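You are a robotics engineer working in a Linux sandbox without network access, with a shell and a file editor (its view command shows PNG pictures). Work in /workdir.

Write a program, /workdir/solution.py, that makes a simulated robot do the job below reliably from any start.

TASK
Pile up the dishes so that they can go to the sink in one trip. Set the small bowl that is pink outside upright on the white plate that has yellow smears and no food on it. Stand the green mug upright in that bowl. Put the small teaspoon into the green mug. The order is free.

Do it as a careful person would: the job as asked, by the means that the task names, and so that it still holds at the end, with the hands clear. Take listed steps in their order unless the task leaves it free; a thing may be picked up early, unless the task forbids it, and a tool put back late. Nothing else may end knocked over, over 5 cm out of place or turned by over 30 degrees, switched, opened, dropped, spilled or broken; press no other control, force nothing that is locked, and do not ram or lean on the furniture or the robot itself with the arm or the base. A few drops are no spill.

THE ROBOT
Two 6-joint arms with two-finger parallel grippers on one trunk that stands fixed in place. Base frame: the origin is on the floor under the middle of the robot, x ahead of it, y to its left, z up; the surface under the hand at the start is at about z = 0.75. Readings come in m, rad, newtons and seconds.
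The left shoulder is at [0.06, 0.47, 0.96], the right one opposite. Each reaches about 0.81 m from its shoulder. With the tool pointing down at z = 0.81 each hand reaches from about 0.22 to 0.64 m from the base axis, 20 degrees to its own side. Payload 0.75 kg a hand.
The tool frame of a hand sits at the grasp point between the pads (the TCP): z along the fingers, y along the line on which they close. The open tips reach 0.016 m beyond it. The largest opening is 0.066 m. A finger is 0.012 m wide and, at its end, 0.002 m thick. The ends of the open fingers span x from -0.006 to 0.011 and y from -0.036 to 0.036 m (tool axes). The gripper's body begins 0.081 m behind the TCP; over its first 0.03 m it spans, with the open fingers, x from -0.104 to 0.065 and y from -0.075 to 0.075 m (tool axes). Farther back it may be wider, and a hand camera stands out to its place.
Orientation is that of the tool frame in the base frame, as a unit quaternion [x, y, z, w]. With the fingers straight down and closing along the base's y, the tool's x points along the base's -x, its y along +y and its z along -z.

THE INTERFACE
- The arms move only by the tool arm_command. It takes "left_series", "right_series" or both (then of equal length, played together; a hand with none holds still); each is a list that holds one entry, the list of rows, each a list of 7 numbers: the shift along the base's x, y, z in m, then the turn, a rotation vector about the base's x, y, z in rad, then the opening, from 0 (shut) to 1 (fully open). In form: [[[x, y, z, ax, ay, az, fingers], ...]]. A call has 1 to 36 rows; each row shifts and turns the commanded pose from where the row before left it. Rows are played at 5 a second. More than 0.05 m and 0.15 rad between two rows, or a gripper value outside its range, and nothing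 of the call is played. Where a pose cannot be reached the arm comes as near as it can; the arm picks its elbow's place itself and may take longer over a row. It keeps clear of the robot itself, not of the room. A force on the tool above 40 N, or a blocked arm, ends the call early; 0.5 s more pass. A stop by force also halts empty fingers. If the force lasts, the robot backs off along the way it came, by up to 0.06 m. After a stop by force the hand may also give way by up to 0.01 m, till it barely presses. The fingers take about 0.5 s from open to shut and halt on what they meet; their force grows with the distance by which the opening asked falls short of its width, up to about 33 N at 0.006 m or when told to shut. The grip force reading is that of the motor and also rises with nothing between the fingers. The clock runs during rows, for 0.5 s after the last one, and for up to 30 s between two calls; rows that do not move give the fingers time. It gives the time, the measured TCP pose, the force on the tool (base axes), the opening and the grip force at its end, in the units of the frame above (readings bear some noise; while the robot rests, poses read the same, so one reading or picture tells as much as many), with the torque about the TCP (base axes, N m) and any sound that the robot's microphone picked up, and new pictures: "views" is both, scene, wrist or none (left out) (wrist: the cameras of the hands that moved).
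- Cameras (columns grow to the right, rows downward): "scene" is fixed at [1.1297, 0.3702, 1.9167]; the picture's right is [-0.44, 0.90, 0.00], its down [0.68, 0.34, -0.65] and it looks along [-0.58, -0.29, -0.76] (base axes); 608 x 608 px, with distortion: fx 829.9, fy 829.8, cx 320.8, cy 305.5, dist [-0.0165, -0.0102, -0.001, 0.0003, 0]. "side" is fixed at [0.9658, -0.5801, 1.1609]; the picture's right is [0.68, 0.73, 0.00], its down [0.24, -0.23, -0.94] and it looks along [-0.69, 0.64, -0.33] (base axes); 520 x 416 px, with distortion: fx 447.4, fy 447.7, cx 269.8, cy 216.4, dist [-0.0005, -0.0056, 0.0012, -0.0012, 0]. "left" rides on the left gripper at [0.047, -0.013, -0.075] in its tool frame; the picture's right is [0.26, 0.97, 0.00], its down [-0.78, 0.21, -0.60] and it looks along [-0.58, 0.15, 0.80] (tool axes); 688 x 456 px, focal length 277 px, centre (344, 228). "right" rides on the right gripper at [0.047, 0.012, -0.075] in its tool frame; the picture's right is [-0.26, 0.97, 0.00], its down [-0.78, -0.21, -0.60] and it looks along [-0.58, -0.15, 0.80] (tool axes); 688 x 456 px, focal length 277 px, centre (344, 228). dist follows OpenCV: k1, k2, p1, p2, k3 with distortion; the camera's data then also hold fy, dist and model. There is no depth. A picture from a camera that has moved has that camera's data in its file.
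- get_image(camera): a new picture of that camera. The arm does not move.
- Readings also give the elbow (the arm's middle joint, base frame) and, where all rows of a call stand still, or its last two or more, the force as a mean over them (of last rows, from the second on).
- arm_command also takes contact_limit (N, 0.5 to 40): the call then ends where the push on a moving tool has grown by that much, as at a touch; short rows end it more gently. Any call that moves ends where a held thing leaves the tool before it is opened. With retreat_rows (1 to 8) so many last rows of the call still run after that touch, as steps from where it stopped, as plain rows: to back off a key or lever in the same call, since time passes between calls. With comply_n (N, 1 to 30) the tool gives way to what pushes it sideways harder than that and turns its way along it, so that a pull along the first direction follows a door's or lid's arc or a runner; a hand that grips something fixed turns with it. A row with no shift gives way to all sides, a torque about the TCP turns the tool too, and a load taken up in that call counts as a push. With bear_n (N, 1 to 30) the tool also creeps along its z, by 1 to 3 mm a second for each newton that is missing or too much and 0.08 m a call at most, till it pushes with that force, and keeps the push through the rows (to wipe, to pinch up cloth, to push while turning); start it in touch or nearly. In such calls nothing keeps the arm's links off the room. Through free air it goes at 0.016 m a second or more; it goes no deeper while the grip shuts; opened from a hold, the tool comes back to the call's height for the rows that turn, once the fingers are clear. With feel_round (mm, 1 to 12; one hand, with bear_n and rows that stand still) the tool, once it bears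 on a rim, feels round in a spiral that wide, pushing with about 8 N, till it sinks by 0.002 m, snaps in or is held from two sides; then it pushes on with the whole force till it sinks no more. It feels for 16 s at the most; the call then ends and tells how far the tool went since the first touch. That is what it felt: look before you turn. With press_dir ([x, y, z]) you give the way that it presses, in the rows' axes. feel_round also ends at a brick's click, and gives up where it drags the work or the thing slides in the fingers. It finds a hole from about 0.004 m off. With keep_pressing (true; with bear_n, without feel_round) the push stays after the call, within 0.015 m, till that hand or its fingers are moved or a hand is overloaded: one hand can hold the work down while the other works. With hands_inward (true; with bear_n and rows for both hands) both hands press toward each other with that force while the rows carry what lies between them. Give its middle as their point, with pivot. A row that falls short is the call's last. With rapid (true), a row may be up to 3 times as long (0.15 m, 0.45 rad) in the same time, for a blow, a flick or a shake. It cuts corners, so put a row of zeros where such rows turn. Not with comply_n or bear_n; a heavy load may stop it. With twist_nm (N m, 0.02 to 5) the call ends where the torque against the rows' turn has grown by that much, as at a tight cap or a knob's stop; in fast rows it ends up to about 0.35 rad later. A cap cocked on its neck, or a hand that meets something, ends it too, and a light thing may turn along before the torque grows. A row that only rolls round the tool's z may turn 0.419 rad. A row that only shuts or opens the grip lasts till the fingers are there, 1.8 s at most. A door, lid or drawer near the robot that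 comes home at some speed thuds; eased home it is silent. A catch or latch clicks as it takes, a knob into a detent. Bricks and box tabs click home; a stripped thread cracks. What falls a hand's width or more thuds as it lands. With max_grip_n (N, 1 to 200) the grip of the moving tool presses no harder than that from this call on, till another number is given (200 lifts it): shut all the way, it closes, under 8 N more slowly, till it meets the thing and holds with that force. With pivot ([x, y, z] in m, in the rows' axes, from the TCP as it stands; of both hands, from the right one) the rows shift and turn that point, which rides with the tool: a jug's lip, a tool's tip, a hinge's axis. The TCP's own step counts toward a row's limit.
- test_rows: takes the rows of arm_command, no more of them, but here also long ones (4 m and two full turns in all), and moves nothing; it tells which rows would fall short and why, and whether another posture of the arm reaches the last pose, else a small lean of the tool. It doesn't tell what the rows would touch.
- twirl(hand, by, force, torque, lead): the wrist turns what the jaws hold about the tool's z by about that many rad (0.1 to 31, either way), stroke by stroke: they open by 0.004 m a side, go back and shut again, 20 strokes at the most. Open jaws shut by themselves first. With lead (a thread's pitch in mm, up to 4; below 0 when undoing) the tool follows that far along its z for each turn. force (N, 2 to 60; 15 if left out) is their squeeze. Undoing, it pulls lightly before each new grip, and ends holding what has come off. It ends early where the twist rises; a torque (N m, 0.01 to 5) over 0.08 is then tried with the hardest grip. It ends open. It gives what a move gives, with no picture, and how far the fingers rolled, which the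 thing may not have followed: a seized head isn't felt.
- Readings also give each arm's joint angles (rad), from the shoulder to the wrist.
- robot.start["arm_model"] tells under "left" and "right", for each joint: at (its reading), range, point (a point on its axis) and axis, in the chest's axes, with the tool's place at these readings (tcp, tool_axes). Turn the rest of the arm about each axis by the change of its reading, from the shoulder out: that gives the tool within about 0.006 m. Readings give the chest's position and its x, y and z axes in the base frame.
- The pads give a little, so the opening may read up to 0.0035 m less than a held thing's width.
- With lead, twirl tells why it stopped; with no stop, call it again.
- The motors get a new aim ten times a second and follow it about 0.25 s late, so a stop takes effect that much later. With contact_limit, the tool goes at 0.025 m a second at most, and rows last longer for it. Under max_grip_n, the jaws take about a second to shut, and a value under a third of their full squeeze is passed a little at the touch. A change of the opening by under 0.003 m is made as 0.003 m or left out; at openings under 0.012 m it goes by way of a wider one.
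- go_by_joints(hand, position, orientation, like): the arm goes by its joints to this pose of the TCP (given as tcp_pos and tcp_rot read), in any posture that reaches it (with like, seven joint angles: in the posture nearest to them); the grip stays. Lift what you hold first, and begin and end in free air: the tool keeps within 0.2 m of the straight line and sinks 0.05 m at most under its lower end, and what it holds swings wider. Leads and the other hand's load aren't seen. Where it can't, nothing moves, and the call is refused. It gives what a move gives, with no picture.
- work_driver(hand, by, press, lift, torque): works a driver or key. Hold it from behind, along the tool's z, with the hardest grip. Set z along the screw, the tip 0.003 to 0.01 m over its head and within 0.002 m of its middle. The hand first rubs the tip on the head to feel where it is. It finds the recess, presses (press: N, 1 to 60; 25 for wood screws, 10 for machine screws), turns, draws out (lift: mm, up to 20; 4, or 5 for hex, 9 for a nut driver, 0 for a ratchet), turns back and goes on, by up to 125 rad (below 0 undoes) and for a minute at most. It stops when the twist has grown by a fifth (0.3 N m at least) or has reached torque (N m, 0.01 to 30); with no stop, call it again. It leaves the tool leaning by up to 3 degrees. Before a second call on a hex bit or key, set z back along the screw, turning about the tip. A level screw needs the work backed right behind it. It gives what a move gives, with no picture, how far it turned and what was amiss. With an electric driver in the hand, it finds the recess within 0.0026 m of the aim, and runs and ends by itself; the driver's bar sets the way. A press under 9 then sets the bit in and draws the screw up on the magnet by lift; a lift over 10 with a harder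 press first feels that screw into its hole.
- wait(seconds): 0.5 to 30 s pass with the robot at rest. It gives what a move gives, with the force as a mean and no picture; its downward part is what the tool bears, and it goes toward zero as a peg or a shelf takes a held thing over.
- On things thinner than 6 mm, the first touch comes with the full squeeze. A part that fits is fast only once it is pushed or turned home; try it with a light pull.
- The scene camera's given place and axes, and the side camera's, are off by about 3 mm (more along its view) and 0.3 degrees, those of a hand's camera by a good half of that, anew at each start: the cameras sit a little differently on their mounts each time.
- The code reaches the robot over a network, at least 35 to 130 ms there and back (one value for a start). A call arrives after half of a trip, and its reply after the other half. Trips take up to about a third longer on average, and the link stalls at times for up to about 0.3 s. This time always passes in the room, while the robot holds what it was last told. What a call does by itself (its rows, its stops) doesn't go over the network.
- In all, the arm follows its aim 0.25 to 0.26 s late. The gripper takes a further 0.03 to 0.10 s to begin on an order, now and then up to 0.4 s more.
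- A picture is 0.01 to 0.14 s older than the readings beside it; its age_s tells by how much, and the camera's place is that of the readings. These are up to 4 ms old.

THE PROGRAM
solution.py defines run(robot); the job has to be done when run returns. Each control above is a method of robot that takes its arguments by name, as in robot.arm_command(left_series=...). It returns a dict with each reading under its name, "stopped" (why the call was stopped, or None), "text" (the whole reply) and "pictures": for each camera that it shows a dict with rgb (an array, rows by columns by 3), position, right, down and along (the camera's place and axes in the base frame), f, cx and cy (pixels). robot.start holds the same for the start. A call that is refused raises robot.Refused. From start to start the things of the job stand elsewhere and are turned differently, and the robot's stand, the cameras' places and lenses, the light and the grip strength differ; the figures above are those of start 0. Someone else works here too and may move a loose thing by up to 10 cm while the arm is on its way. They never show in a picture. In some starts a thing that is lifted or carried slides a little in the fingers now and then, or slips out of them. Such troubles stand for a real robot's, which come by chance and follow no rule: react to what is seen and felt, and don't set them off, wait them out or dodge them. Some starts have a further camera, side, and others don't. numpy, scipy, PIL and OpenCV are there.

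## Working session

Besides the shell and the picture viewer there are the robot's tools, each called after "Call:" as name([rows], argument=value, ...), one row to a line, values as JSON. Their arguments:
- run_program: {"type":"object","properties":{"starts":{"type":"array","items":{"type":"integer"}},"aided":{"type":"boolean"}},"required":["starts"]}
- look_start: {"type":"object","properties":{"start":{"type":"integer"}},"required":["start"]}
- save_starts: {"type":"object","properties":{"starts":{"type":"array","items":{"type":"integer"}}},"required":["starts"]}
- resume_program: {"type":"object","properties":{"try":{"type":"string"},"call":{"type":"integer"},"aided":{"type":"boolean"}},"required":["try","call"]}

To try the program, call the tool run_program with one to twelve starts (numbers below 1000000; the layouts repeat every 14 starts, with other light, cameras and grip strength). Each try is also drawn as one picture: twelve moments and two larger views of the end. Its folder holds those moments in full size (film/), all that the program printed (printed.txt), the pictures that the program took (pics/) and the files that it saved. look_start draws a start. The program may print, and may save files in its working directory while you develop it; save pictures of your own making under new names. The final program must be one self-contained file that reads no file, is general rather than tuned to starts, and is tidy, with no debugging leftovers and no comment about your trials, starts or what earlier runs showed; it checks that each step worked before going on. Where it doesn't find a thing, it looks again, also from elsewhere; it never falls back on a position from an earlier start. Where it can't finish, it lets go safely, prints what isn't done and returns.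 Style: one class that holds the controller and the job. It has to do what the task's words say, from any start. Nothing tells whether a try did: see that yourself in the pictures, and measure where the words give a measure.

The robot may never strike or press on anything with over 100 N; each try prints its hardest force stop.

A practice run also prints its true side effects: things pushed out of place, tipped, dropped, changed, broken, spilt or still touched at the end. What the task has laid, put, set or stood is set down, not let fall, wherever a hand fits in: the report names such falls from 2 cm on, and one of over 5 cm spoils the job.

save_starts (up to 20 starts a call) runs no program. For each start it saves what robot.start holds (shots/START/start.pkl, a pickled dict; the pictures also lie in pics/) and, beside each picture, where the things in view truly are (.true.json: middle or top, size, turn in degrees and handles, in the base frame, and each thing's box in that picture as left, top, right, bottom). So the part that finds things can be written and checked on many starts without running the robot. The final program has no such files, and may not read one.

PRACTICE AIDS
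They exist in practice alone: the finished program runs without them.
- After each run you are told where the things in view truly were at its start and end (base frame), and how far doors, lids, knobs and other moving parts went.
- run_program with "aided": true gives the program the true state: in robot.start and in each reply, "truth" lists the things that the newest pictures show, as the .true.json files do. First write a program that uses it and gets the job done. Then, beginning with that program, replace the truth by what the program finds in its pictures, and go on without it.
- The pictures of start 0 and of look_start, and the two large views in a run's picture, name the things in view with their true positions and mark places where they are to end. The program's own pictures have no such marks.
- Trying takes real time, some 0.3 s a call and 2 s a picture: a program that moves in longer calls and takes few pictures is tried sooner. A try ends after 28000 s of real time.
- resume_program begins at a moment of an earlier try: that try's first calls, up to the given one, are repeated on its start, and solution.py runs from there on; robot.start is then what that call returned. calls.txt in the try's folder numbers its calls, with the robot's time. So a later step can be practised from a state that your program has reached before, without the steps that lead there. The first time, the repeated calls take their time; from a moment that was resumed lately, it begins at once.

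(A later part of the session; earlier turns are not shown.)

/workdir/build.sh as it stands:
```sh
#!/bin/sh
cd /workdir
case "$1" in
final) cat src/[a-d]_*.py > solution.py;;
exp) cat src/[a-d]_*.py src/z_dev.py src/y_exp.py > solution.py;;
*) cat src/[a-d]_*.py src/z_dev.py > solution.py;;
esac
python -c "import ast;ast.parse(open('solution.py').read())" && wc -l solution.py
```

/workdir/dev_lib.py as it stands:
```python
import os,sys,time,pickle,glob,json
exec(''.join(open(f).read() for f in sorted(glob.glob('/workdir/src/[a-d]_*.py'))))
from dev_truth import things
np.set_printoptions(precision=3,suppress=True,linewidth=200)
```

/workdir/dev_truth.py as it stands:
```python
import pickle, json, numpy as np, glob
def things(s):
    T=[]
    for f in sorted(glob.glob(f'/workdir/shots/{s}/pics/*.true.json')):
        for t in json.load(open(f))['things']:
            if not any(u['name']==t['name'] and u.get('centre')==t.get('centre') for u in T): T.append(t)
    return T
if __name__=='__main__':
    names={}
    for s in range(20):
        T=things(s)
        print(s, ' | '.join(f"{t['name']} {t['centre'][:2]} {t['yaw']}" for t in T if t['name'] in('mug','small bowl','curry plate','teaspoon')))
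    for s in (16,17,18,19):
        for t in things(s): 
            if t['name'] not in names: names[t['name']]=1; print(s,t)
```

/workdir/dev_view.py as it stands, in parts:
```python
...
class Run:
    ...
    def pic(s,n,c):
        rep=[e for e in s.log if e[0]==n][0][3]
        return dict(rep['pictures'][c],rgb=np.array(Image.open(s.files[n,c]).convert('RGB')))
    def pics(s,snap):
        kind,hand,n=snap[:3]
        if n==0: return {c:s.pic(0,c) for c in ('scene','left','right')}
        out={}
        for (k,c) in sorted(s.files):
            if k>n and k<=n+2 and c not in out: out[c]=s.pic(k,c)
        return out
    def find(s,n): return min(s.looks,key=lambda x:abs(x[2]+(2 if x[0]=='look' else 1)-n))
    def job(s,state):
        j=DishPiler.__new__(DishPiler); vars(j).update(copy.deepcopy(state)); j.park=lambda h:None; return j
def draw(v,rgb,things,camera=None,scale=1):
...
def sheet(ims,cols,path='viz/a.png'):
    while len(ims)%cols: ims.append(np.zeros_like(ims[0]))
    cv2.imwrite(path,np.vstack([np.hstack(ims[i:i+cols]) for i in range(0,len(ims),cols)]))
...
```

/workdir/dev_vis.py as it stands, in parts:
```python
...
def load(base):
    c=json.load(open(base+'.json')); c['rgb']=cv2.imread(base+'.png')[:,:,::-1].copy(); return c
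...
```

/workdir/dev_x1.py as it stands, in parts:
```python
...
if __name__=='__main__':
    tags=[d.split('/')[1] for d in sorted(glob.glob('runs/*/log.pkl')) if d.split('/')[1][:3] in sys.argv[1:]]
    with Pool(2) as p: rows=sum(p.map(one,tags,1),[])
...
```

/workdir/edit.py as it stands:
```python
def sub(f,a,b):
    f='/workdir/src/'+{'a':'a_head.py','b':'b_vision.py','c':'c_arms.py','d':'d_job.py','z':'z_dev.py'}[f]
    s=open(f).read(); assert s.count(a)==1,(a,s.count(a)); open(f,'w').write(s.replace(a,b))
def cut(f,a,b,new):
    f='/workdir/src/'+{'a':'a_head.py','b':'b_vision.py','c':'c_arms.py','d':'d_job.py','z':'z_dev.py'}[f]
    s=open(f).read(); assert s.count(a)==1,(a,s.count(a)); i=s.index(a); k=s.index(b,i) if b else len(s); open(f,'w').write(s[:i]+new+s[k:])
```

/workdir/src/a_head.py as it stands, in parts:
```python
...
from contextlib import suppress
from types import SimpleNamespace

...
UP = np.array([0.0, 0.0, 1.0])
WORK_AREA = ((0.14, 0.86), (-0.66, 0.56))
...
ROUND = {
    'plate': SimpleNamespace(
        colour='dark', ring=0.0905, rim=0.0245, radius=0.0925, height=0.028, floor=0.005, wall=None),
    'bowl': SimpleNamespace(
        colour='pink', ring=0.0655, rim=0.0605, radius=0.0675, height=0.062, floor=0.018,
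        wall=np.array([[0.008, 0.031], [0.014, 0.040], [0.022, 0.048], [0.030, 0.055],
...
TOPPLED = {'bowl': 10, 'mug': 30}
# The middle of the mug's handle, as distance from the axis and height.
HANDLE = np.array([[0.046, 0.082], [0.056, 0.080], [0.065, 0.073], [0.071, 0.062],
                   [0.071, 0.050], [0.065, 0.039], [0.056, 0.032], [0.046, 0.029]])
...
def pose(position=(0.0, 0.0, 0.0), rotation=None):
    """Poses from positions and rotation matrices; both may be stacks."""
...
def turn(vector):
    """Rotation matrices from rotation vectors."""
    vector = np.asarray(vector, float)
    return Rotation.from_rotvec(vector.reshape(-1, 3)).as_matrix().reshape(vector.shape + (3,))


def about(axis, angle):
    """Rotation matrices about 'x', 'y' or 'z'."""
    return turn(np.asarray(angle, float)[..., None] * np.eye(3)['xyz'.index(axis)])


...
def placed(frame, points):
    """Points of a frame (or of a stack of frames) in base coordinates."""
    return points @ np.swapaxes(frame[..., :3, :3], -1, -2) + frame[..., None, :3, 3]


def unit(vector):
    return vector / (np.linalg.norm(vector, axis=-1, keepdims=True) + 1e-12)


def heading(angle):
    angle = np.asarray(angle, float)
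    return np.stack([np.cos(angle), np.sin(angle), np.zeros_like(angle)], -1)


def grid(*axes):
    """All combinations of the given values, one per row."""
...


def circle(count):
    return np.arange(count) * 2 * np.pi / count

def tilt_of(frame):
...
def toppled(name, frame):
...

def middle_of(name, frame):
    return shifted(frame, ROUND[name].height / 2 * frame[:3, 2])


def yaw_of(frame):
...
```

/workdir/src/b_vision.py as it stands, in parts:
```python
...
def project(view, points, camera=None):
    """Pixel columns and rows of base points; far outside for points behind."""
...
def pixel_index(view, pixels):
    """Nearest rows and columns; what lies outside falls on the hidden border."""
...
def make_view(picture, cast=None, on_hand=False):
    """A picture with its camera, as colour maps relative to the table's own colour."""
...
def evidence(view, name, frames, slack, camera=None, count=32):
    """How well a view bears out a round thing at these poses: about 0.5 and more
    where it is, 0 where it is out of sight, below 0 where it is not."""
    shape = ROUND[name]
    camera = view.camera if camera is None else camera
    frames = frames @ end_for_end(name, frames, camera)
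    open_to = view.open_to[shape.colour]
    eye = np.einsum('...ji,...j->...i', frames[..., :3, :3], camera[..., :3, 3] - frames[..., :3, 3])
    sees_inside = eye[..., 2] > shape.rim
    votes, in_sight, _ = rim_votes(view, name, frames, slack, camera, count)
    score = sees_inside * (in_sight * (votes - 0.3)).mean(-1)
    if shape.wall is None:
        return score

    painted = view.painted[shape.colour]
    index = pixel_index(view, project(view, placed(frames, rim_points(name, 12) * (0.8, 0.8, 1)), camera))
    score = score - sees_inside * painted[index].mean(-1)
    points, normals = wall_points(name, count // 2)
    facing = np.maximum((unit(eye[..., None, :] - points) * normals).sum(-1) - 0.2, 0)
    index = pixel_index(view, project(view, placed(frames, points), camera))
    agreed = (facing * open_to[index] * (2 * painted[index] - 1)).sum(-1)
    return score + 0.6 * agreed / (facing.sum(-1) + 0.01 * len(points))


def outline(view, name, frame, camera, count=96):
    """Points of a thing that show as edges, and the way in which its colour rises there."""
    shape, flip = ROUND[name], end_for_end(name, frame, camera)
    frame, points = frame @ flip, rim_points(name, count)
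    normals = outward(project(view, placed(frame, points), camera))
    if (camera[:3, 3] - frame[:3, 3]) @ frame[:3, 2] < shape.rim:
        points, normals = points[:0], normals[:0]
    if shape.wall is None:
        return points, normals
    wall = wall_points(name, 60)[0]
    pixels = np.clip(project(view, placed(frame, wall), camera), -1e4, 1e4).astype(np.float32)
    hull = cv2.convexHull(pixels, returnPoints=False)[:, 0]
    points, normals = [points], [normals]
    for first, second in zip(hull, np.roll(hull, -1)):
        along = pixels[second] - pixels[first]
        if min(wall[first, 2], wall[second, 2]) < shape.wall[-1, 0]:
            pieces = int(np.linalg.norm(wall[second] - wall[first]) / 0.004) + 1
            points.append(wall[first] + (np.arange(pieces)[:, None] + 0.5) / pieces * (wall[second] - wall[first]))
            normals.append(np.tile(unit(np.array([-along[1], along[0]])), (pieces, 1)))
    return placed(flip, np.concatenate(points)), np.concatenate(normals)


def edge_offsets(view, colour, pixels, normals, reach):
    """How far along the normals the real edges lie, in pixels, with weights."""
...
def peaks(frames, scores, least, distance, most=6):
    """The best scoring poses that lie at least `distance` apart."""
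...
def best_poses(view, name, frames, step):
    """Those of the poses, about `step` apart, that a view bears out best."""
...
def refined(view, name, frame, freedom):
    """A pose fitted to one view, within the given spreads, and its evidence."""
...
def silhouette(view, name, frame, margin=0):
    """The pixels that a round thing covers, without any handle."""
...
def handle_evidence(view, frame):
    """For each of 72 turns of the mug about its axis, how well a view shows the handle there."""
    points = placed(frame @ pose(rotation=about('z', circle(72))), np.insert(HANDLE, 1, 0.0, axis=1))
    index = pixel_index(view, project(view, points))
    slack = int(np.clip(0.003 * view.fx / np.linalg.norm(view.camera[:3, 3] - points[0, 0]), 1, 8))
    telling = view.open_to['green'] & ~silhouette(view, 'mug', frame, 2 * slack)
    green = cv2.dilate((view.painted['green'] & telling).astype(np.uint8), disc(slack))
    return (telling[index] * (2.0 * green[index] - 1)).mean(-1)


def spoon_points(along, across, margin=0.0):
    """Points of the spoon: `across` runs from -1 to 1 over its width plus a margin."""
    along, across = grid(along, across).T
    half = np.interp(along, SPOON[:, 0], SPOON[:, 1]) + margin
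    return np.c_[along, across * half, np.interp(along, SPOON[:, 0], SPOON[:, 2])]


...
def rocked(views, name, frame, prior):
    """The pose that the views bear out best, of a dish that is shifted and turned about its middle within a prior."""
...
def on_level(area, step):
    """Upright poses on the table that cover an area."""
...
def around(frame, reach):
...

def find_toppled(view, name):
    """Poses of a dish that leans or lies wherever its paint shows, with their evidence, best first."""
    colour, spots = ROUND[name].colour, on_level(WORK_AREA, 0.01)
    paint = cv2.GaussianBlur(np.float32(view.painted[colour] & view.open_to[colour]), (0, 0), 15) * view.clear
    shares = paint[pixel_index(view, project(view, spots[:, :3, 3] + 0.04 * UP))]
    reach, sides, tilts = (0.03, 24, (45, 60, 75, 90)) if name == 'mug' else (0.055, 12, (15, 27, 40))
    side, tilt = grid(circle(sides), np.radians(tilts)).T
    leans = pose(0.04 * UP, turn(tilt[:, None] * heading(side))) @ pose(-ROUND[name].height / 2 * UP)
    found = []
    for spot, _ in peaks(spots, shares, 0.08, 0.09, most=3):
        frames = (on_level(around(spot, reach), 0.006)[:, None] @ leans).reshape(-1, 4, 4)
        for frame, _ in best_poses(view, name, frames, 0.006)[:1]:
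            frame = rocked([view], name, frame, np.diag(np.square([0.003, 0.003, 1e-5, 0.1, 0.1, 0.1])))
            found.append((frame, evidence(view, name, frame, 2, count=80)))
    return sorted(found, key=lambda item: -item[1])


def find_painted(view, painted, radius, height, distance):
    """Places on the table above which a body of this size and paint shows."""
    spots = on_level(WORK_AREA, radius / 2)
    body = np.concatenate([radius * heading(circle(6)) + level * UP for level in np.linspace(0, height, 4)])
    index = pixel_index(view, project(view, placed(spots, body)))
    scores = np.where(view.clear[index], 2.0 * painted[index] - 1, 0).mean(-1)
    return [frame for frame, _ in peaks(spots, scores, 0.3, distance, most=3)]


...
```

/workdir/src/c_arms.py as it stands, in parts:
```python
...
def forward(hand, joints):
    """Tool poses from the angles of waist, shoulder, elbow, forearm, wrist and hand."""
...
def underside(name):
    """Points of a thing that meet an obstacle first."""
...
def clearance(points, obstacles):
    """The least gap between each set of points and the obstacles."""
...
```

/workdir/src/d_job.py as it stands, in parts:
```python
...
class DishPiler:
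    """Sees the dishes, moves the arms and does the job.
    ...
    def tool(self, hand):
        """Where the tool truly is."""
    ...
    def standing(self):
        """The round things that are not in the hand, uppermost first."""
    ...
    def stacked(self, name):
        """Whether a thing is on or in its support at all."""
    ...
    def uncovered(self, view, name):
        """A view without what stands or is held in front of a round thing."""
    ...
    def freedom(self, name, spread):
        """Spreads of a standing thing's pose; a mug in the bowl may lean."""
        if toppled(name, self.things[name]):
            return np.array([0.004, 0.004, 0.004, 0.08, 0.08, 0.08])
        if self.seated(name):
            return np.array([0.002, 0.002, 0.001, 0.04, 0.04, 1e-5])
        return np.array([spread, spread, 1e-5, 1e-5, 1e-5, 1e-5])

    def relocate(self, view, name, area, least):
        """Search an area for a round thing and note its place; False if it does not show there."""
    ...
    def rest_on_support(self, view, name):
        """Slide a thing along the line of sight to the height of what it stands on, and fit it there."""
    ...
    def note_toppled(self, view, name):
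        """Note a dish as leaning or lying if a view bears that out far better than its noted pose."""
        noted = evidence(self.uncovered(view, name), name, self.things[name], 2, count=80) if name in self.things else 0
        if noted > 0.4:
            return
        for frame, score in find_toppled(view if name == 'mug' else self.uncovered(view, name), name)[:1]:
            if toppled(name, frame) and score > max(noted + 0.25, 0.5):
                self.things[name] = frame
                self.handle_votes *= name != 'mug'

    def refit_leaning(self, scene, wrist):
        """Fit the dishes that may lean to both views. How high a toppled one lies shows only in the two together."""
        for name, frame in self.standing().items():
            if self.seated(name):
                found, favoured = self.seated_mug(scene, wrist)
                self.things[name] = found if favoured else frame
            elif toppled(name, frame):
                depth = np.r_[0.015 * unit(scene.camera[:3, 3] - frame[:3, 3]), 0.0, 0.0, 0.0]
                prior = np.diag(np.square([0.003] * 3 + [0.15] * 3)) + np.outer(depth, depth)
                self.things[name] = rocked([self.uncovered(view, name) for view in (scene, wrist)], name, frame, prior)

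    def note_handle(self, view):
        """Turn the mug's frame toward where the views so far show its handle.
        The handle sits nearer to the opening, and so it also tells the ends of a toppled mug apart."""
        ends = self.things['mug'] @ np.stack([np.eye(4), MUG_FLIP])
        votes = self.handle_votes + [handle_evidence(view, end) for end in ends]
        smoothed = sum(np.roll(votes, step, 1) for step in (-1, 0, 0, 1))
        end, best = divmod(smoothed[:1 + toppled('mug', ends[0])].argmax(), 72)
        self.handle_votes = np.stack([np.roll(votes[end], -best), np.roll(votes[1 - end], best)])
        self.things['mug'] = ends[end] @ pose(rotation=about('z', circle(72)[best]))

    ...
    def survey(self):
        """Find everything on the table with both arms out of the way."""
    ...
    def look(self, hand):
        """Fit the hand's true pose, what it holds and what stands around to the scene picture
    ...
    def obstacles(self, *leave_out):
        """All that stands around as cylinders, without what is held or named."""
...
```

```bash
cd /workdir && cat > /tmp/e4.py <<'E'
from edit import *
sub('a',"""def middle_of(name""",'''def lies_flat(frame):
    return abs(frame[2, 2]) < 0.002


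def middle_of(name''')
cut('b',"def find_toppled(view","def find_painted",'''def find_toppled(view, name):
    """Poses of a dish that leans or lies wherever its paint shows, with their evidence, best first."""
    colour, spots = ROUND[name].colour, on_level(WORK_AREA, 0.01)
    paint = cv2.GaussianBlur(np.float32(view.painted[colour] & view.open_to[colour]), (0, 0), 15) * view.clear
    shares = paint[pixel_index(view, project(view, spots[:, :3, 3] + 0.04 * UP))]
    reach, sides, kinds = (0.03, 24, ([90], [45, 60, 75])) if name == 'mug' else (0.055, 12, ([15, 27, 40],))
    found = []
    for (spot, _), tilts in product(peaks(spots, shares, 0.08, 0.09, most=3), kinds):
        side, tilt = grid(circle(sides), np.radians(tilts)).T
        leans = pose(ROUND['mug'].radius * UP, turn(tilt[:, None] * heading(side))) @ pose(-ROUND[name].height / 2 * UP)
        frames = (on_level(around(spot, reach), 0.006)[:, None] @ leans).reshape(-1, 4, 4)
        for frame, _ in best_poses(view, name, frames, 0.006)[:1]:
            lean = 1e-5 if lies_flat(frame) else 0.1
            frame = rocked([view], name, frame, np.diag(np.square([0.003, 0.003, 1e-5, lean, lean, 0.1])))
            frame, score = refined(view, name, frame, np.array([0.003, 0.003, 1e-5, lean, lean, 0.1]))
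            # It takes another thing to prop a mug up, so lying flat is the more likely.
            found.append((frame, score + 0.08 * lies_flat(frame)))
    return sorted(found, key=lambda item: -item[1])


''')
sub('a',"from types import","from itertools import product\nfrom types import")
sub('d',"""        if toppled(name, self.things[name]):
            return np.array([0.004""","""        if lies_flat(self.things[name]):
            return np.array([spread, spread, 1e-5, 1e-5, 1e-5, 0.05])
        if toppled(name, self.things[name]):
            return np.array([0.004""")
sub('d',"            elif toppled(name, frame):\n","            elif toppled(name, frame) and not lies_flat(frame):\n")
E
PYTHONPATH=/workdir python /tmp/e4.py; ./build.sh; cat > dev_y2.py <<'E'
from dev_view import *
# toppled fits on logged surveys: TAG:name
for a in sys.argv[1:]:
    tag,name=a.split(':'); R=Run(tag); k=0
    for s in [x for x in R.looks if x[0]=='survey'][:6]:
        if s[5].get(name,{'tilt':99})['tilt']<=TOPPLED[name]: continue
        j=R.job(s[4]); j.held=None; P=R.pics(s) if s[2] else {'scene':R.pic(1,'scene')}; v=make_view(P['scene'],j.casts.get('scene')); u=v if name=='mug' else j.uncovered(v,name)
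        f=find_toppled(u,name); out=' '.join('%.2f t%.0f'%(x[1],tilt_of(x[0])) for x in f)
        if name=='mug':
            j.things[name]=f[0][0]; j.handle_votes=np.zeros((2,72)); j.note_handle(v); m=j.things[name]
            out+=' axis %s mid %s votes %s'%(m[:3,2].round(2),middle_of(name,m)[:3,3],j.handle_votes.max(1))
        print(tag,s[2],out)
E
python dev_y2.py 054:mug 055:mug 057:mug 058:mug 056:bowl
```

```text
1878 solution.py
054 0 0.49 t59 0.48 t84 0.42 t90 axis [-0.62  0.6  -0.51] mid [0.481 0.087 0.79 ] votes [0.75  0.625]
055 0 0.78 t90 0.67 t78 axis [1.   0.01 0.  ] mid [0.468 0.146 0.789] votes [0.75 0.5 ]
055 18 0.77 t90 0.69 t79 axis [1.   0.01 0.  ] mid [0.469 0.146 0.789] votes [0.75 0.5 ]
055 36 0.77 t90 0.71 t81 axis [1.   0.01 0.  ] mid [0.468 0.146 0.789] votes [0.75 0.5 ]
055 58 0.76 t90 0.63 t79 axis [ 1.    0.02 -0.  ] mid [0.469 0.146 0.789] votes [0.75 0.5 ]
055 76 0.77 t90 0.66 t77 axis [ 1.    0.01 -0.  ] mid [0.468 0.146 0.789] votes [0.75 0.5 ]
055 90 0.78 t90 0.67 t77 axis [1.   0.01 0.  ] mid [0.469 0.146 0.789] votes [0.75 0.5 ]
057 0 0.80 t80 0.75 t90 0.23 t52 axis [-0.69 -0.7  -0.17] mid [ 0.479 -0.028  0.788] votes [0.75 0.5 ]
058 0 0.80 t85 0.79 t90 0.24 t49 axis [0.57 0.82 0.09] mid [ 0.57  -0.18   0.787] votes [1. 1.]
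058 8 0.81 t90 0.72 t80 0.31 t52 axis [ 0.55  0.83 -0.  ] mid [ 0.568 -0.183  0.789] votes [1. 1.]
058 16 0.77 t90 0.70 t80 0.32 t52 axis [ 0.56  0.83 -0.  ] mid [ 0.568 -0.183  0.789] votes [1.    0.875]
058 24 0.78 t90 0.59 t78 0.26 t50 axis [0.56 0.83 0.  ] mid [ 0.568 -0.183  0.789] votes [1.    0.875]
058 32 0.82 t90 0.80 t85 0.20 t54 axis [0.56 0.83 0.  ] mid [ 0.568 -0.183  0.789] votes [1.    0.875]
058 40 0.83 t90 0.82 t87 0.21 t54 axis [0.55 0.83 0.  ] mid [ 0.568 -0.183  0.789] votes [1. 1.]
056 0 0.64 t32
056 32 0.62 t32
```

```bash
cd /workdir && ls runs/054_start131/pics | head -8; python - <<'E'
from dev_view import *
ims=[]
for tag,n in (('055',4),('058',4),('057',4),('054',4)):
    R=Run(tag); s=R.find(n); st=s[4]; j=R.job(st); P=R.pics(s); hand=s[1]
    for c in ('scene',hand):
        v=make_view(P[c]); cam=v.camera if c=='scene' else j.tool(hand)@np.linalg.inv(forward(hand,j.joints[hand]))@v.camera
        im=draw(v,P[c]['rgb'],{'mug':j.things['mug']},cam,3); p=project(v,middle_of('mug',j.things['mug'])[None,:3,3],cam)[0]*3
        ims.append(np.clip(1.3*cv2.getRectSubPix(im,(400,400),tuple(map(float,p))),0,255).astype(np.uint8))
sheet(ims,4)
E
```

```text
079_scene.json
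079_scene.png
082_scene.json
082_scene.png
083_left.json
083_left.png
086_scene.json
086_scene.png
```

View /workdir/viz/a.png

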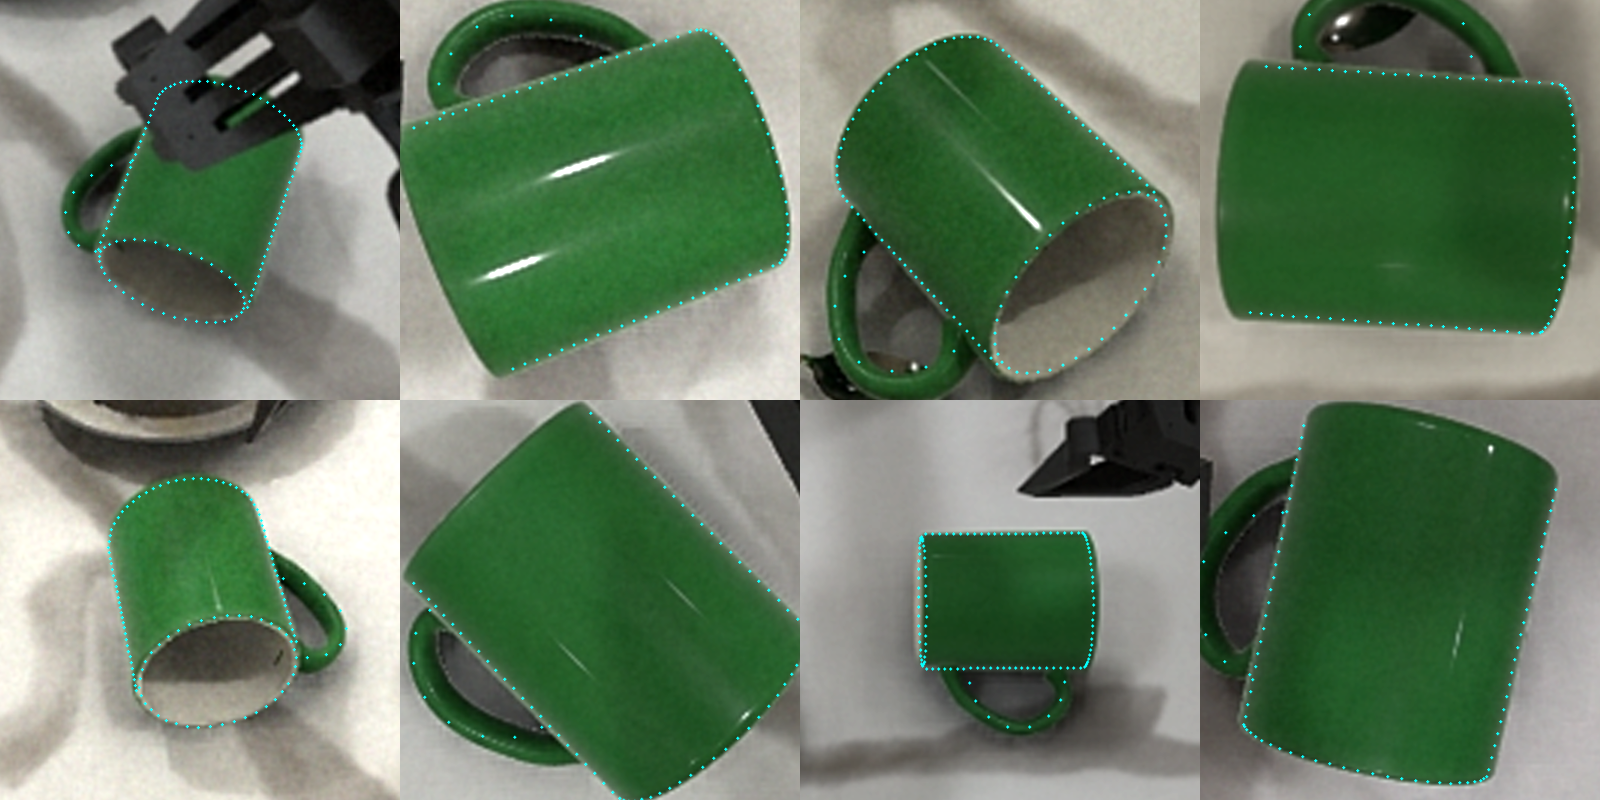

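```bash
cd /workdir && python - <<'E'
from dev_view import *
ims=[]
for tag,ns in (('054',(4,7,10,13)),('057',(4,7,10,13))):
  R=Run(tag)
  for n in ns:
    s=R.find(n); st=s[4]; j=R.job(st); P=R.pics(s); hand=s[1]
    c=hand if n!=ns[-1] else 'scene'
    v=make_view(P[c]); cam=v.camera if c=='scene' else j.tool(hand)@np.linalg.inv(forward(hand,j.joints[hand]))@v.camera
    m=j.things['mug']; a=circle(720); z=(m@pose(rotation=about('z',a)))[:,2,0]; k=np.argmin(np.abs(z+0.44)+(np.cos(a)<0)); m=m@pose(rotation=about('z',a[k]))
    g=grid(np.arange(0.1,-0.0,-0.00025),np.arange(0.0,0.1,0.00025)); px=project(v,placed(m,np.c_[g[:,1],0*g[:,0],g[:,0]]),cam).reshape(400,400,2).astype(np.float32)
    im=cv2.remap(np.ascontiguousarray(P[c]['rgb'][:,:,::-1]),px,None,cv2.INTER_CUBIC); im=np.clip(im*1.4,0,255).astype(np.uint8)
    for r,h in HANDLE: cv2.circle(im,(int(r*4000),int((0.1-h)*4000)),2,(255,255,0),-1)
    for t in range(0,400,40): im[t,::4]=255; im[::4,t]=255
    ims.append(im); print(np.degrees(a[k]))
sheet(ims,4)
E
```

```text
359.50000000000006
1.0
351.49999999999994
348.50000000000006
352.5
352.5
353.0
353.0
```

View /workdir/viz/a.png

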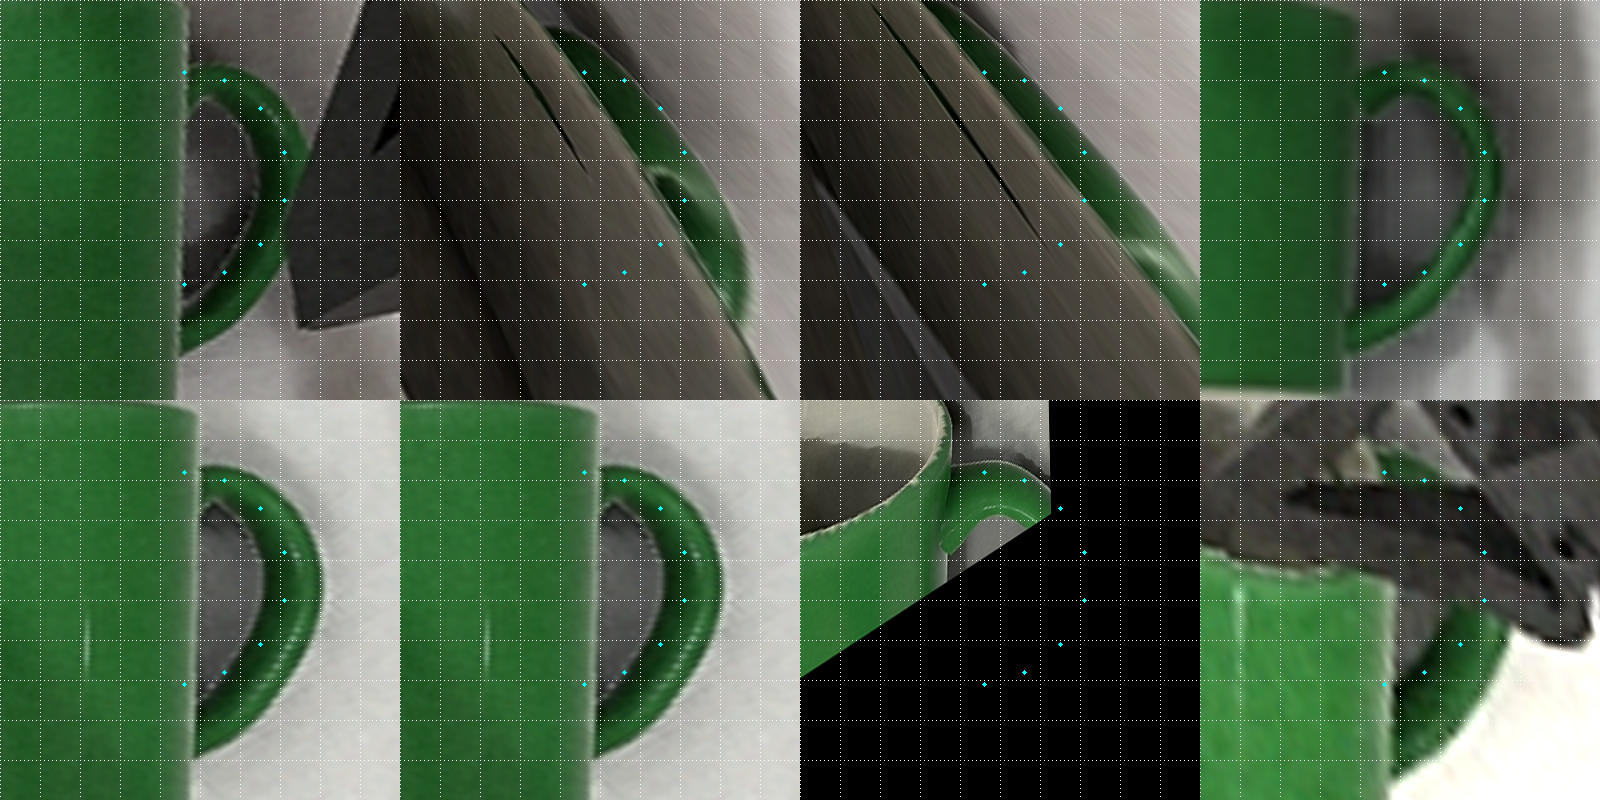

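```bash
cd /workdir && ls runs/048_start237/pics | grep png | tr '\n' ' ' | tail -c 900; python - <<'E'
import cv2,glob,numpy as np
fs=sorted(glob.glob('/workdir/runs/048_start237/pics/*.png'))[-12:]
ims=[]
for f in fs[:8]:
    im=cv2.imread(f); b,g,r=cv2.split(im.astype(int)); m=(g-np.maximum(r,b))>20
    ys,xs=np.nonzero(m); c=(np.median(xs),np.median(ys)) if len(xs) else (300,300)
    s=140 if 'scene' in f else 300
    ims.append(cv2.resize(np.clip(1.3*cv2.getRectSubPix(im,(s,s),c),0,255).astype(np.uint8),(360,360),interpolation=cv2.INTER_CUBIC))
cv2.imwrite('/workdir/viz/a.png',np.vstack([np.hstack(ims[:4]),np.hstack(ims[4:])]))
E
```

```text
000_left.png 000_right.png 000_scene.png 000_side.png 004_scene.png 007_scene.png 008_left.png 010_scene.png 011_left.png 014_scene.png 015_left.png 019_scene.png 020_left.png 023_scene.png 024_left.png 026_scene.png 027_left.png 029_scene.png 030_left.png 040_scene.png 043_scene.png 044_left.png 046_scene.png 047_left.png 051_scene.png 052_left.png 057_scene.png 058_left.png 066_scene.png 069_scene.png 070_left.png 072_scene.png 073_left.png 077_scene.png 078_left.png 083_scene.png 084_left.png 093_scene.png 096_scene.png 097_left.png 103_scene.png 106_scene.png 107_left.png 113_scene.png 115_scene.png 116_left.png 122_scene.png 124_scene.png 125_left.png 131_scene.png 133_scene.png 134_left.png 140_scene.png 142_scene.png 143_left.png 149_scene.png 151_scene.png 152_left.png 157_scene.png 159_scene.png 160_left.png 165_scene.png 167_scene.png 168_left.png 173_scene.png 
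```

View /workdir/viz/a.png

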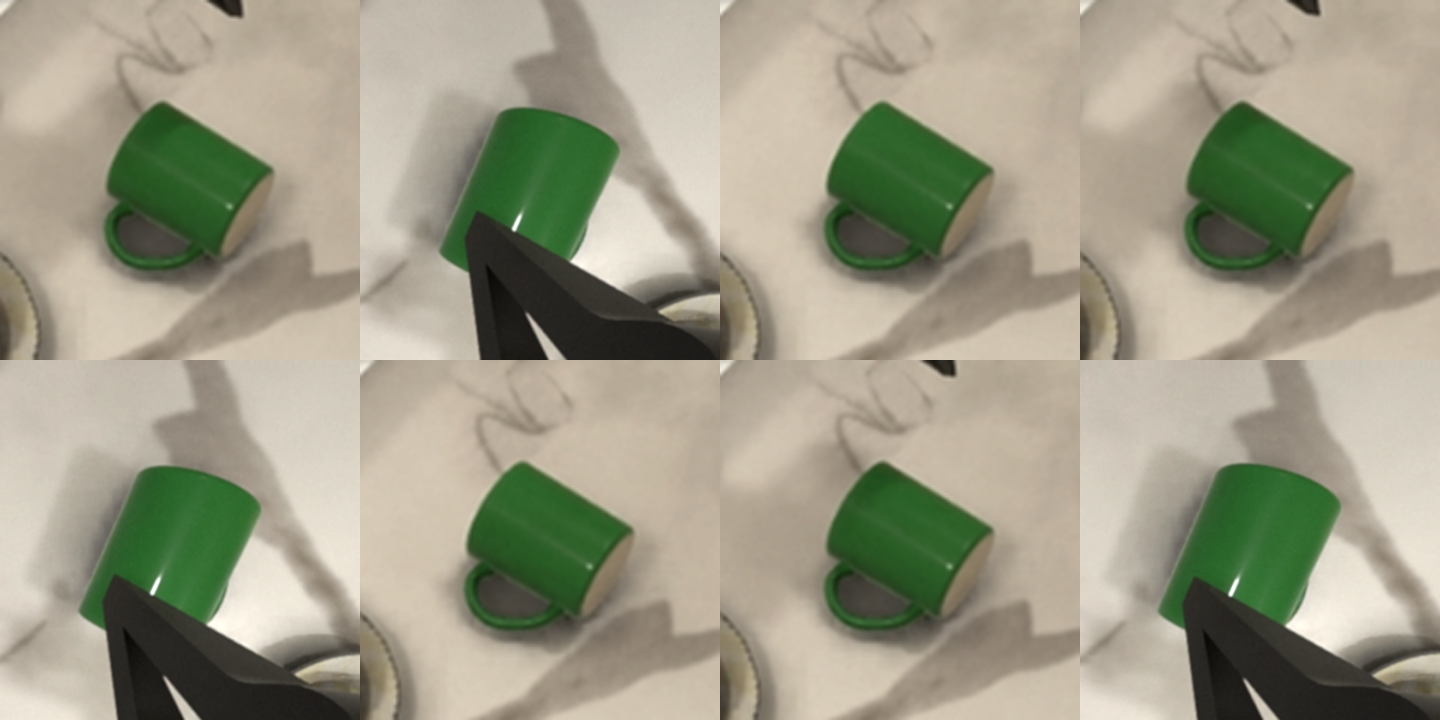

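```bash
cd /workdir && cat > dev_y3.py <<'E'
from dev_lib import *
from multiprocessing import Pool
class R: pass
def one(s):
    r=R(); r.start=pickle.load(open(f'shots/{s}/start.pkl','rb'))
    r.get_image=lambda camera: r.start
    j=DishPiler(r); j.park=lambda h:None; j.survey()
    T=json.load(open(glob.glob(f'shots/{s}/**/*scene.true.json',recursive=True)[0])); T=T['things'] if isinstance(T,dict) else T
    t=[t for t in T if t['name']=='mug' and abs(t['yaw']-110)>0.2][0]
    m=j.things['mug']
    return s,(np.degrees(yaw_of(m))-t['yaw']+180)%360-180,j.handle_votes[0,0],tilt_of(m),tilt_of(j.things['bowl']) if 'bowl' in j.things else -1
if __name__=='__main__':
    with Pool(2) as p: A=np.array(p.map(one,range(60)))
    print('err',np.sort(np.abs(A[:,1])).round()); print('votes',np.sort(A[:,2]).round(2)); print(A[np.abs(A[:,1])>12]); print(A[:,3:].max(0))
E
python dev_y3.py
cat > /tmp/e5.py <<'E'
from edit import *
cut('a',"HANDLE = np.array(","\n\n# ----","""HANDLE = np.array([[0.044, 0.078], [0.052, 0.081], [0.061, 0.078], [0.068, 0.069], [0.0715, 0.058],
                   [0.070, 0.046], [0.065, 0.035], [0.057, 0.026], [0.047, 0.019]])
""")
cut('b',"    slack = int(np.clip(0.003 * view.fx","def spoon_points",'''    blur = np.clip(0.002 * view.fx / np.linalg.norm(view.camera[:3, 3] - points[0, 0]), 1, 6)
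    telling = view.open_to['green'] & ~silhouette(view, 'mug', frame, int(2.5 * blur))
    green = cv2.GaussianBlur(np.float32(view.painted['green']), (0, 0), blur)
    return (telling[index] * np.minimum(2.4 * green[index] - 1, 1)).mean(-1)


''')
sub('b',"    sees_inside = eye[..., 2] > shape.rim\n","    sees_inside = np.clip(unit(eye - shape.rim * UP)[..., 2] / 0.25, 0, 1)\n")
sub('b',"""    if (camera[:3, 3] - frame[:3, 3]) @ frame[:3, 2] < shape.rim:
""","""    sees_inside = (camera[:3, 3] - frame[:3, 3]) @ frame[:3, 2] > shape.rim
    if not sees_inside:
""")
sub('b',"        if min(wall[first, 2], wall[second, 2]) < shape.wall[-1, 0]:","        if not sees_inside or min(wall[first, 2], wall[second, 2]) < shape.wall[-1, 0]:")
sub('b',"""            frame, score = refined(view, name, frame, np.array([0.003, 0.003, 1e-5, lean, lean, 0.1]))
            # It takes another thing to prop a mug up, so lying flat is the more likely.
            found.append((frame, score + 0.08 * lies_flat(frame)))
""","""            found.append(refined(view, name, frame, np.array([0.003, 0.003, 1e-5, lean, lean, 0.1])))
""")
sub('d',"""        for frame, score in find_toppled(view if name == 'mug' else self.uncovered(view, name), name)[:1]:
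            if toppled(name, frame) and score > max(noted + 0.25, 0.5):
                self.things[name] = frame
                self.handle_votes *= name != 'mug'
""","""        for frame, score in find_toppled(view if name == 'mug' else self.uncovered(view, name), name):
            propped = clearance(placed(frame, underside(name)) - UP, self.obstacles(name, 'spoon')) < 0
            if toppled(name, frame) and (lies_flat(frame) or propped) and score > max(noted + 0.2, 0.45):
                self.things[name] = frame
                self.handle_votes *= name != 'mug'
                return
""")
sub('d',"""        end, best = divmod(""","""        if lies_flat(ends[0]):
            # The mug has rolled till its handle touches the table.
            smoothed -= 8 * np.abs((ends[:, None] @ pose(rotation=about('z', circle(72))))[..., 2, 0] + 0.44)
        end, best = divmod(""")
E
PYTHONPATH=/workdir python /tmp/e5.py; ./build.sh; python dev_y3.py;  python dev_y2.py 054:mug 055:mug 057:mug 058:mug 056:bowl
```

```text
err [  0.   0.   0.   0.   0.   1.   1.   1.   1.   1.   1.   1.   1.   1.   1.   1.   1.   1.   1.   1.   1.   1.   1.   1.   1.   1.   1.   1.   1.   1.   1.   1.   2.   2.   2.   2.   2.   2.   2.
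   2.   2.   2.   3.   3.   3.   3.   3.   3.   4.   4.   5.   5.   5.   5.   6.   6.   6.  32. 139. 156.]
votes [0.   0.   0.   0.   0.12 0.12 0.12 0.12 0.12 0.12 0.25 0.25 0.25 0.25 0.38 0.38 0.38 0.38 0.38 0.38 0.38 0.5  0.5  0.5  0.5  0.5  0.5  0.5  0.5  0.62 0.62 0.62 0.62 0.62 0.62 0.62 0.62 0.62 0.75
 0.75 0.75 0.75 0.75 0.75 0.75 0.75 0.75 0.75 0.75 0.75 0.75 0.75 0.88 0.88 0.88 1.   1.   1.   1.   1.  ]
[[ 32. 156.   0.   0.   0.]
 [ 40. 139.   0.   0.   0.]
 [ 51. -32.   0.   0.   0.]]
[0. 0.]
1882 solution.py
err [  0.   0.   0.   0.   0.   0.   0.   1.   1.   1.   1.   1.   1.   1.   1.   1.   1.   1.   1.   1.   1.   1.   1.   1.   1.   2.   2.   2.   2.   2.   2.   3.   3.   3.   3.   3.   3.   3.   3.
   3.   3.   4.   4.   4.   4.   4.   4.   4.   4.   4.   4.   4.   4.   4.   5.   5.  27.  41. 139. 156.]
votes [0.   0.   0.   0.   0.   0.11 0.11 0.22 0.22 0.22 0.22 0.22 0.22 0.24 0.28 0.3  0.31 0.33 0.33 0.33 0.33 0.33 0.33 0.33 0.44 0.44 0.45 0.45 0.5  0.54 0.56 0.56 0.61 0.62 0.63 0.67 0.67 0.75 0.76
 0.77 0.78 0.78 0.78 0.78 0.78 0.78 0.78 0.78 0.82 0.87 0.89 0.89 0.89 0.89 0.89 0.89 0.89 0.89 0.89 1.  ]
[[ 31. -41.   0.   0.   0.]
 [ 32. 156.   0.   0.   0.]
 [ 40. 139.   0.   0.   0.]
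 [ 51. -27.   0.   0.   0.]]
[0. 0.]
054 0 0.55 t81 0.49 t90 0.49 t59 axis [ 0.43  0.89 -0.15] mid [0.431 0.107 0.788] votes [0.731 0.   ]
055 0 0.70 t90 0.67 t78 axis [1.   0.01 0.  ] mid [0.468 0.146 0.789] votes [0.643 0.523]
055 18 0.69 t90 0.69 t79 axis [1.   0.01 0.  ] mid [0.469 0.146 0.789] votes [0.642 0.523]
055 36 0.71 t81 0.69 t90 axis [-0.99 -0.03 -0.15] mid [0.477 0.146 0.788] votes [0.743 0.092]
055 58 0.68 t90 0.63 t79 axis [ 1.    0.02 -0.  ] mid [0.469 0.146 0.789] votes [0.627 0.53 ]
055 76 0.69 t90 0.66 t77 axis [ 1.    0.01 -0.  ] mid [0.468 0.146 0.789] votes [0.642 0.52 ]
055 90 0.70 t90 0.67 t77 axis [1.   0.01 0.  ] mid [0.469 0.146 0.789] votes [0.643 0.444]
057 0 0.80 t80 0.67 t90 0.23 t52 axis [-0.69 -0.7  -0.17] mid [ 0.479 -0.028  0.788] votes [0.667 0.111]
058 0 0.80 t85 0.71 t90 0.24 t49 axis [0.57 0.82 0.09] mid [ 0.57  -0.18   0.787] votes [1.    0.832]
058 8 0.73 t90 0.72 t80 0.31 t52 axis [ 0.55  0.83 -0.  ] mid [ 0.568 -0.183  0.789] votes [1.    0.813]
058 16 0.70 t80 0.69 t90 0.32 t52 axis [0.58 0.79 0.17] mid [ 0.573 -0.174  0.788] votes [0.851 0.783]
058 24 0.70 t90 0.59 t78 0.26 t50 axis [0.56 0.83 0.  ] mid [ 0.568 -0.183  0.789] votes [1.    0.806]
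058 32 0.80 t85 0.74 t90 0.20 t54 axis [0.57 0.82 0.09] mid [ 0.57  -0.179  0.787] votes [1.   0.84]
058 40 0.82 t87 0.75 t90 0.21 t54 axis [0.56 0.83 0.05] mid [ 0.568 -0.182  0.787] votes [1.    0.865]
056 0 0.64 t32
056 32 0.62 t32
```

```bash
cd /workdir && cat > dev_y2.py <<'E'
from dev_view import *
from multiprocessing import Pool
class Rb:
    def __init__(s,P): s.P=P
    def get_image(s,camera): return {'pictures':{camera:s.P[camera]}}
def one(tag):
    R=Run(tag); out=[]; j=None; k=0; ns=0
    for s in R.looks:
        if s[3].get('held'): break
        if s[0]=='survey':
            ns+=1; k=0
            if ns>5: break
            P=R.pics(s) if s[2] else {'scene':R.pic(1,'scene')}
            j=R.job(s[3]); j.handle_votes=np.zeros((2,72)); j.robot=Rb(P); j.survey(); out.append('\n%s %d'%(tag,s[2]))
        else:
            k+=1
            if k>3: continue
            j.robot=Rb(R.pics(s)); j.joints=s[3]['joints']; j.look(s[1])
        m=j.things.get('mug')
        if m is not None: out.append('| t%.0f d%.0f v%.2f/%.2f'%(tilt_of(m),np.degrees(np.arctan2(m[1,2],m[0,2])),j.handle_votes[0,0],j.handle_votes[1].max()))
    return ' '.join(out)
if __name__=='__main__':
    with Pool(2) as p: print(''.join(p.map(one,sys.argv[1:])))
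E
python dev_y2.py 054 055 057 058
```

```text
054 0 | t0 d148 v0.78/0.78 | t0 d148 v1.44/1.56 | t0 d164 v1.44/1.56 | t0 d165 v1.44/1.56
055 0 | t90 d1 v0.60/0.52 | t90 d1 v2.01/0.98 | t90 d0 v2.64/1.44 
055 18 | t90 d1 v0.60/0.52 | t90 d1 v2.02/0.80 | t90 d-0 v2.62/1.17 
055 36 | t90 d1 v0.63/0.45 | t90 d1 v2.01/0.71 | t90 d1 v3.08/1.25 | t90 d-0 v3.72/1.61 
055 58 | t90 d1 v0.58/0.53 | t90 d1 v2.01/0.75 | t90 d0 v2.57/1.08 
055 76 | t90 d1 v0.60/0.52 | t90 d0 v2.02/0.89 | t90 d1 v3.08/1.38 | t90 d0 v4.06/1.45
057 0 | t90 d46 v0.73/0.45 | t90 d46 v2.12/1.03 | t90 d45 v2.52/1.47 | t90 d45 v3.00/2.03
058 0 | t90 d56 v0.89/0.78 | t90 d56 v2.89/1.93 
058 8 | t90 d56 v1.00/0.81 | t90 d57 v2.78/2.01 
058 16 | t90 d56 v0.89/0.78 | t90 d56 v2.78/1.81 
058 24 | t90 d56 v0.89/0.81 | t90 d56 v2.78/1.94 
058 32 | t90 d56 v1.00/0.80 | t90 d56 v2.78/1.88
```

```bash
cd /workdir && cat > dev_y4.py <<'E'
from dev_view import *
from multiprocessing import Pool
def traced(view,name,frame):
    points,normals=outline(view,name,frame,view.camera)
    px=project(view,placed(frame,points))
    off,w=edge_offsets(view,ROUND[name].colour,px,normals,3)
    return (w*(np.abs(off)<1.5)).mean()
def one(tag):
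    try: R=Run(tag)
    except Exception: return []
    out=[]; seen=set()
    for s in R.looks:
        if s[0]!='survey' or 'mug' not in s[5] or 'bowl' not in s[5]: continue
        key=tuple(np.round(np.r_[s[5]['mug']['centre'],s[5]['bowl']['centre']],2))
        if key in seen: continue
        seen.add(key)
        P=R.pics(s) if s[2] else {'scene':R.pic(1,'scene')} if (1,'scene') in R.files else None
        if not P: continue
        j=R.job(s[3]); j.held=None; v=make_view(P['scene'],j.casts.get('scene'))
        for name in ('mug','bowl','plate'):
            known=j.things.get(name)
            if known is not None and j.relocate(v,name,around(known,0.04),0.15): continue
            if not j.relocate(v,name,WORK_AREA,0.2): j.things.pop(name,None)
        for name in reversed(j.standing()): j.rest_on_support(v,name)
        for name in ('mug','bowl'):
            u=j.uncovered(v,name)
            noted=(evidence(u,name,j.things[name],2,count=80),traced(u,name,j.things[name])) if name in j.things else (0,0)
            if noted[0]>0.6: out.append((tag,s[2],name,j.stacked('mug'),s[5][name]['tilt'],*noted,-1,-1,0)); continue
            u=v if name=='mug' else u
            f=[(fr,sc) for fr,sc in find_toppled(u,name) if toppled(name,fr) and (lies_flat(fr) or clearance(placed(fr,underside(name))-UP,j.obstacles(name,'spoon'))<0)]
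            best=max([(sc,traced(u,name,fr),tilt_of(fr)) for fr,sc in f],key=lambda x:x[0]+x[1],default=(-1,-1,0))
            out.append((tag,s[2],name,j.stacked('mug'),s[5][name]['tilt'],*noted,*best))
    return out
if __name__=='__main__':
    tags=[d.split('/')[1] for d in sorted(glob.glob('runs/*/log.pkl')) if d.split('/')[1][:3] in sys.argv[1:]]
    with Pool(2) as p: rows=sum(p.map(one,tags,1),[])
    pickle.dump(rows,open('/tmp/y4.pkl','wb'))
    for r in rows:
        if r[4]>TOPPLED[r[2]] or r[7]+r[8]>r[5]+r[6]-0.0: print(*r[:5],'noted %.2f %.2f free %.2f %.2f tilt %.0f'%r[5:10])
    for name in ('mug','bowl'):
        for st in (0,1):
            A=np.array([r[5:9] for r in rows if r[2]==name and r[3]==st and r[4]<=TOPPLED[name]])
            print(name,st,len(A),'noted',np.percentile(A[:,0],[0,2,10,50]).round(2),np.percentile(A[:,1],[0,2,10,50]).round(2))
E
time python dev_y4.py 038 045 046 047 054 055 056 057 058
```

```text
038_start131 62 mug False 89 noted 0.33 0.16 free 0.48 0.60 tilt 90
038_start132 54 mug False 89 noted 0.00 0.00 free 0.70 0.54 tilt 90
038_start134 25 bowl False 30 noted 0.00 0.00 free 0.65 0.59 tilt 32
038_start135 61 mug False 89 noted 0.24 0.17 free 0.67 0.51 tilt 90
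038_start136 62 mug False 89 noted 0.00 0.00 free 0.74 0.56 tilt 90
045_start218 59 bowl False 0 noted 0.45 0.54 free 0.55 0.46 tilt 11
045_start218 95 bowl True 0 noted 0.11 0.33 free 0.17 0.31 tilt 15
045_start219 77 mug True 8 noted 0.49 0.26 free 0.51 0.28 tilt 90
046_start232 73 mug True 5 noted 0.44 0.22 free 0.55 0.26 tilt 40
054_start131 0 mug False 89 noted 0.31 0.17 free 0.49 0.63 tilt 90
055_start132 0 mug False 89 noted 0.00 0.00 free 0.70 0.53 tilt 90
056_start134 0 bowl False 30 noted 0.00 0.00 free 0.64 0.61 tilt 32
057_start135 0 mug False 89 noted 0.25 0.14 free 0.67 0.52 tilt 90
058_start136 0 mug False 89 noted 0.00 0.00 free 0.71 0.59 tilt 90
mug 0 82 noted [0.38 0.47 0.6  0.65] [0.29 0.29 0.31 0.37]
mug 1 37 noted [0.44 0.48 0.6  0.71] [0.22 0.24 0.26 0.33]
bowl 0 88 noted [0.24 0.34 0.44 0.63] [0.33 0.35 0.51 0.58]
bowl 1 37 noted [0.11 0.2  0.26 0.33] [0.26 0.27 0.32 0.46]
real	1m2.634s
user	1m56.122s
sys	0m7.010s
```

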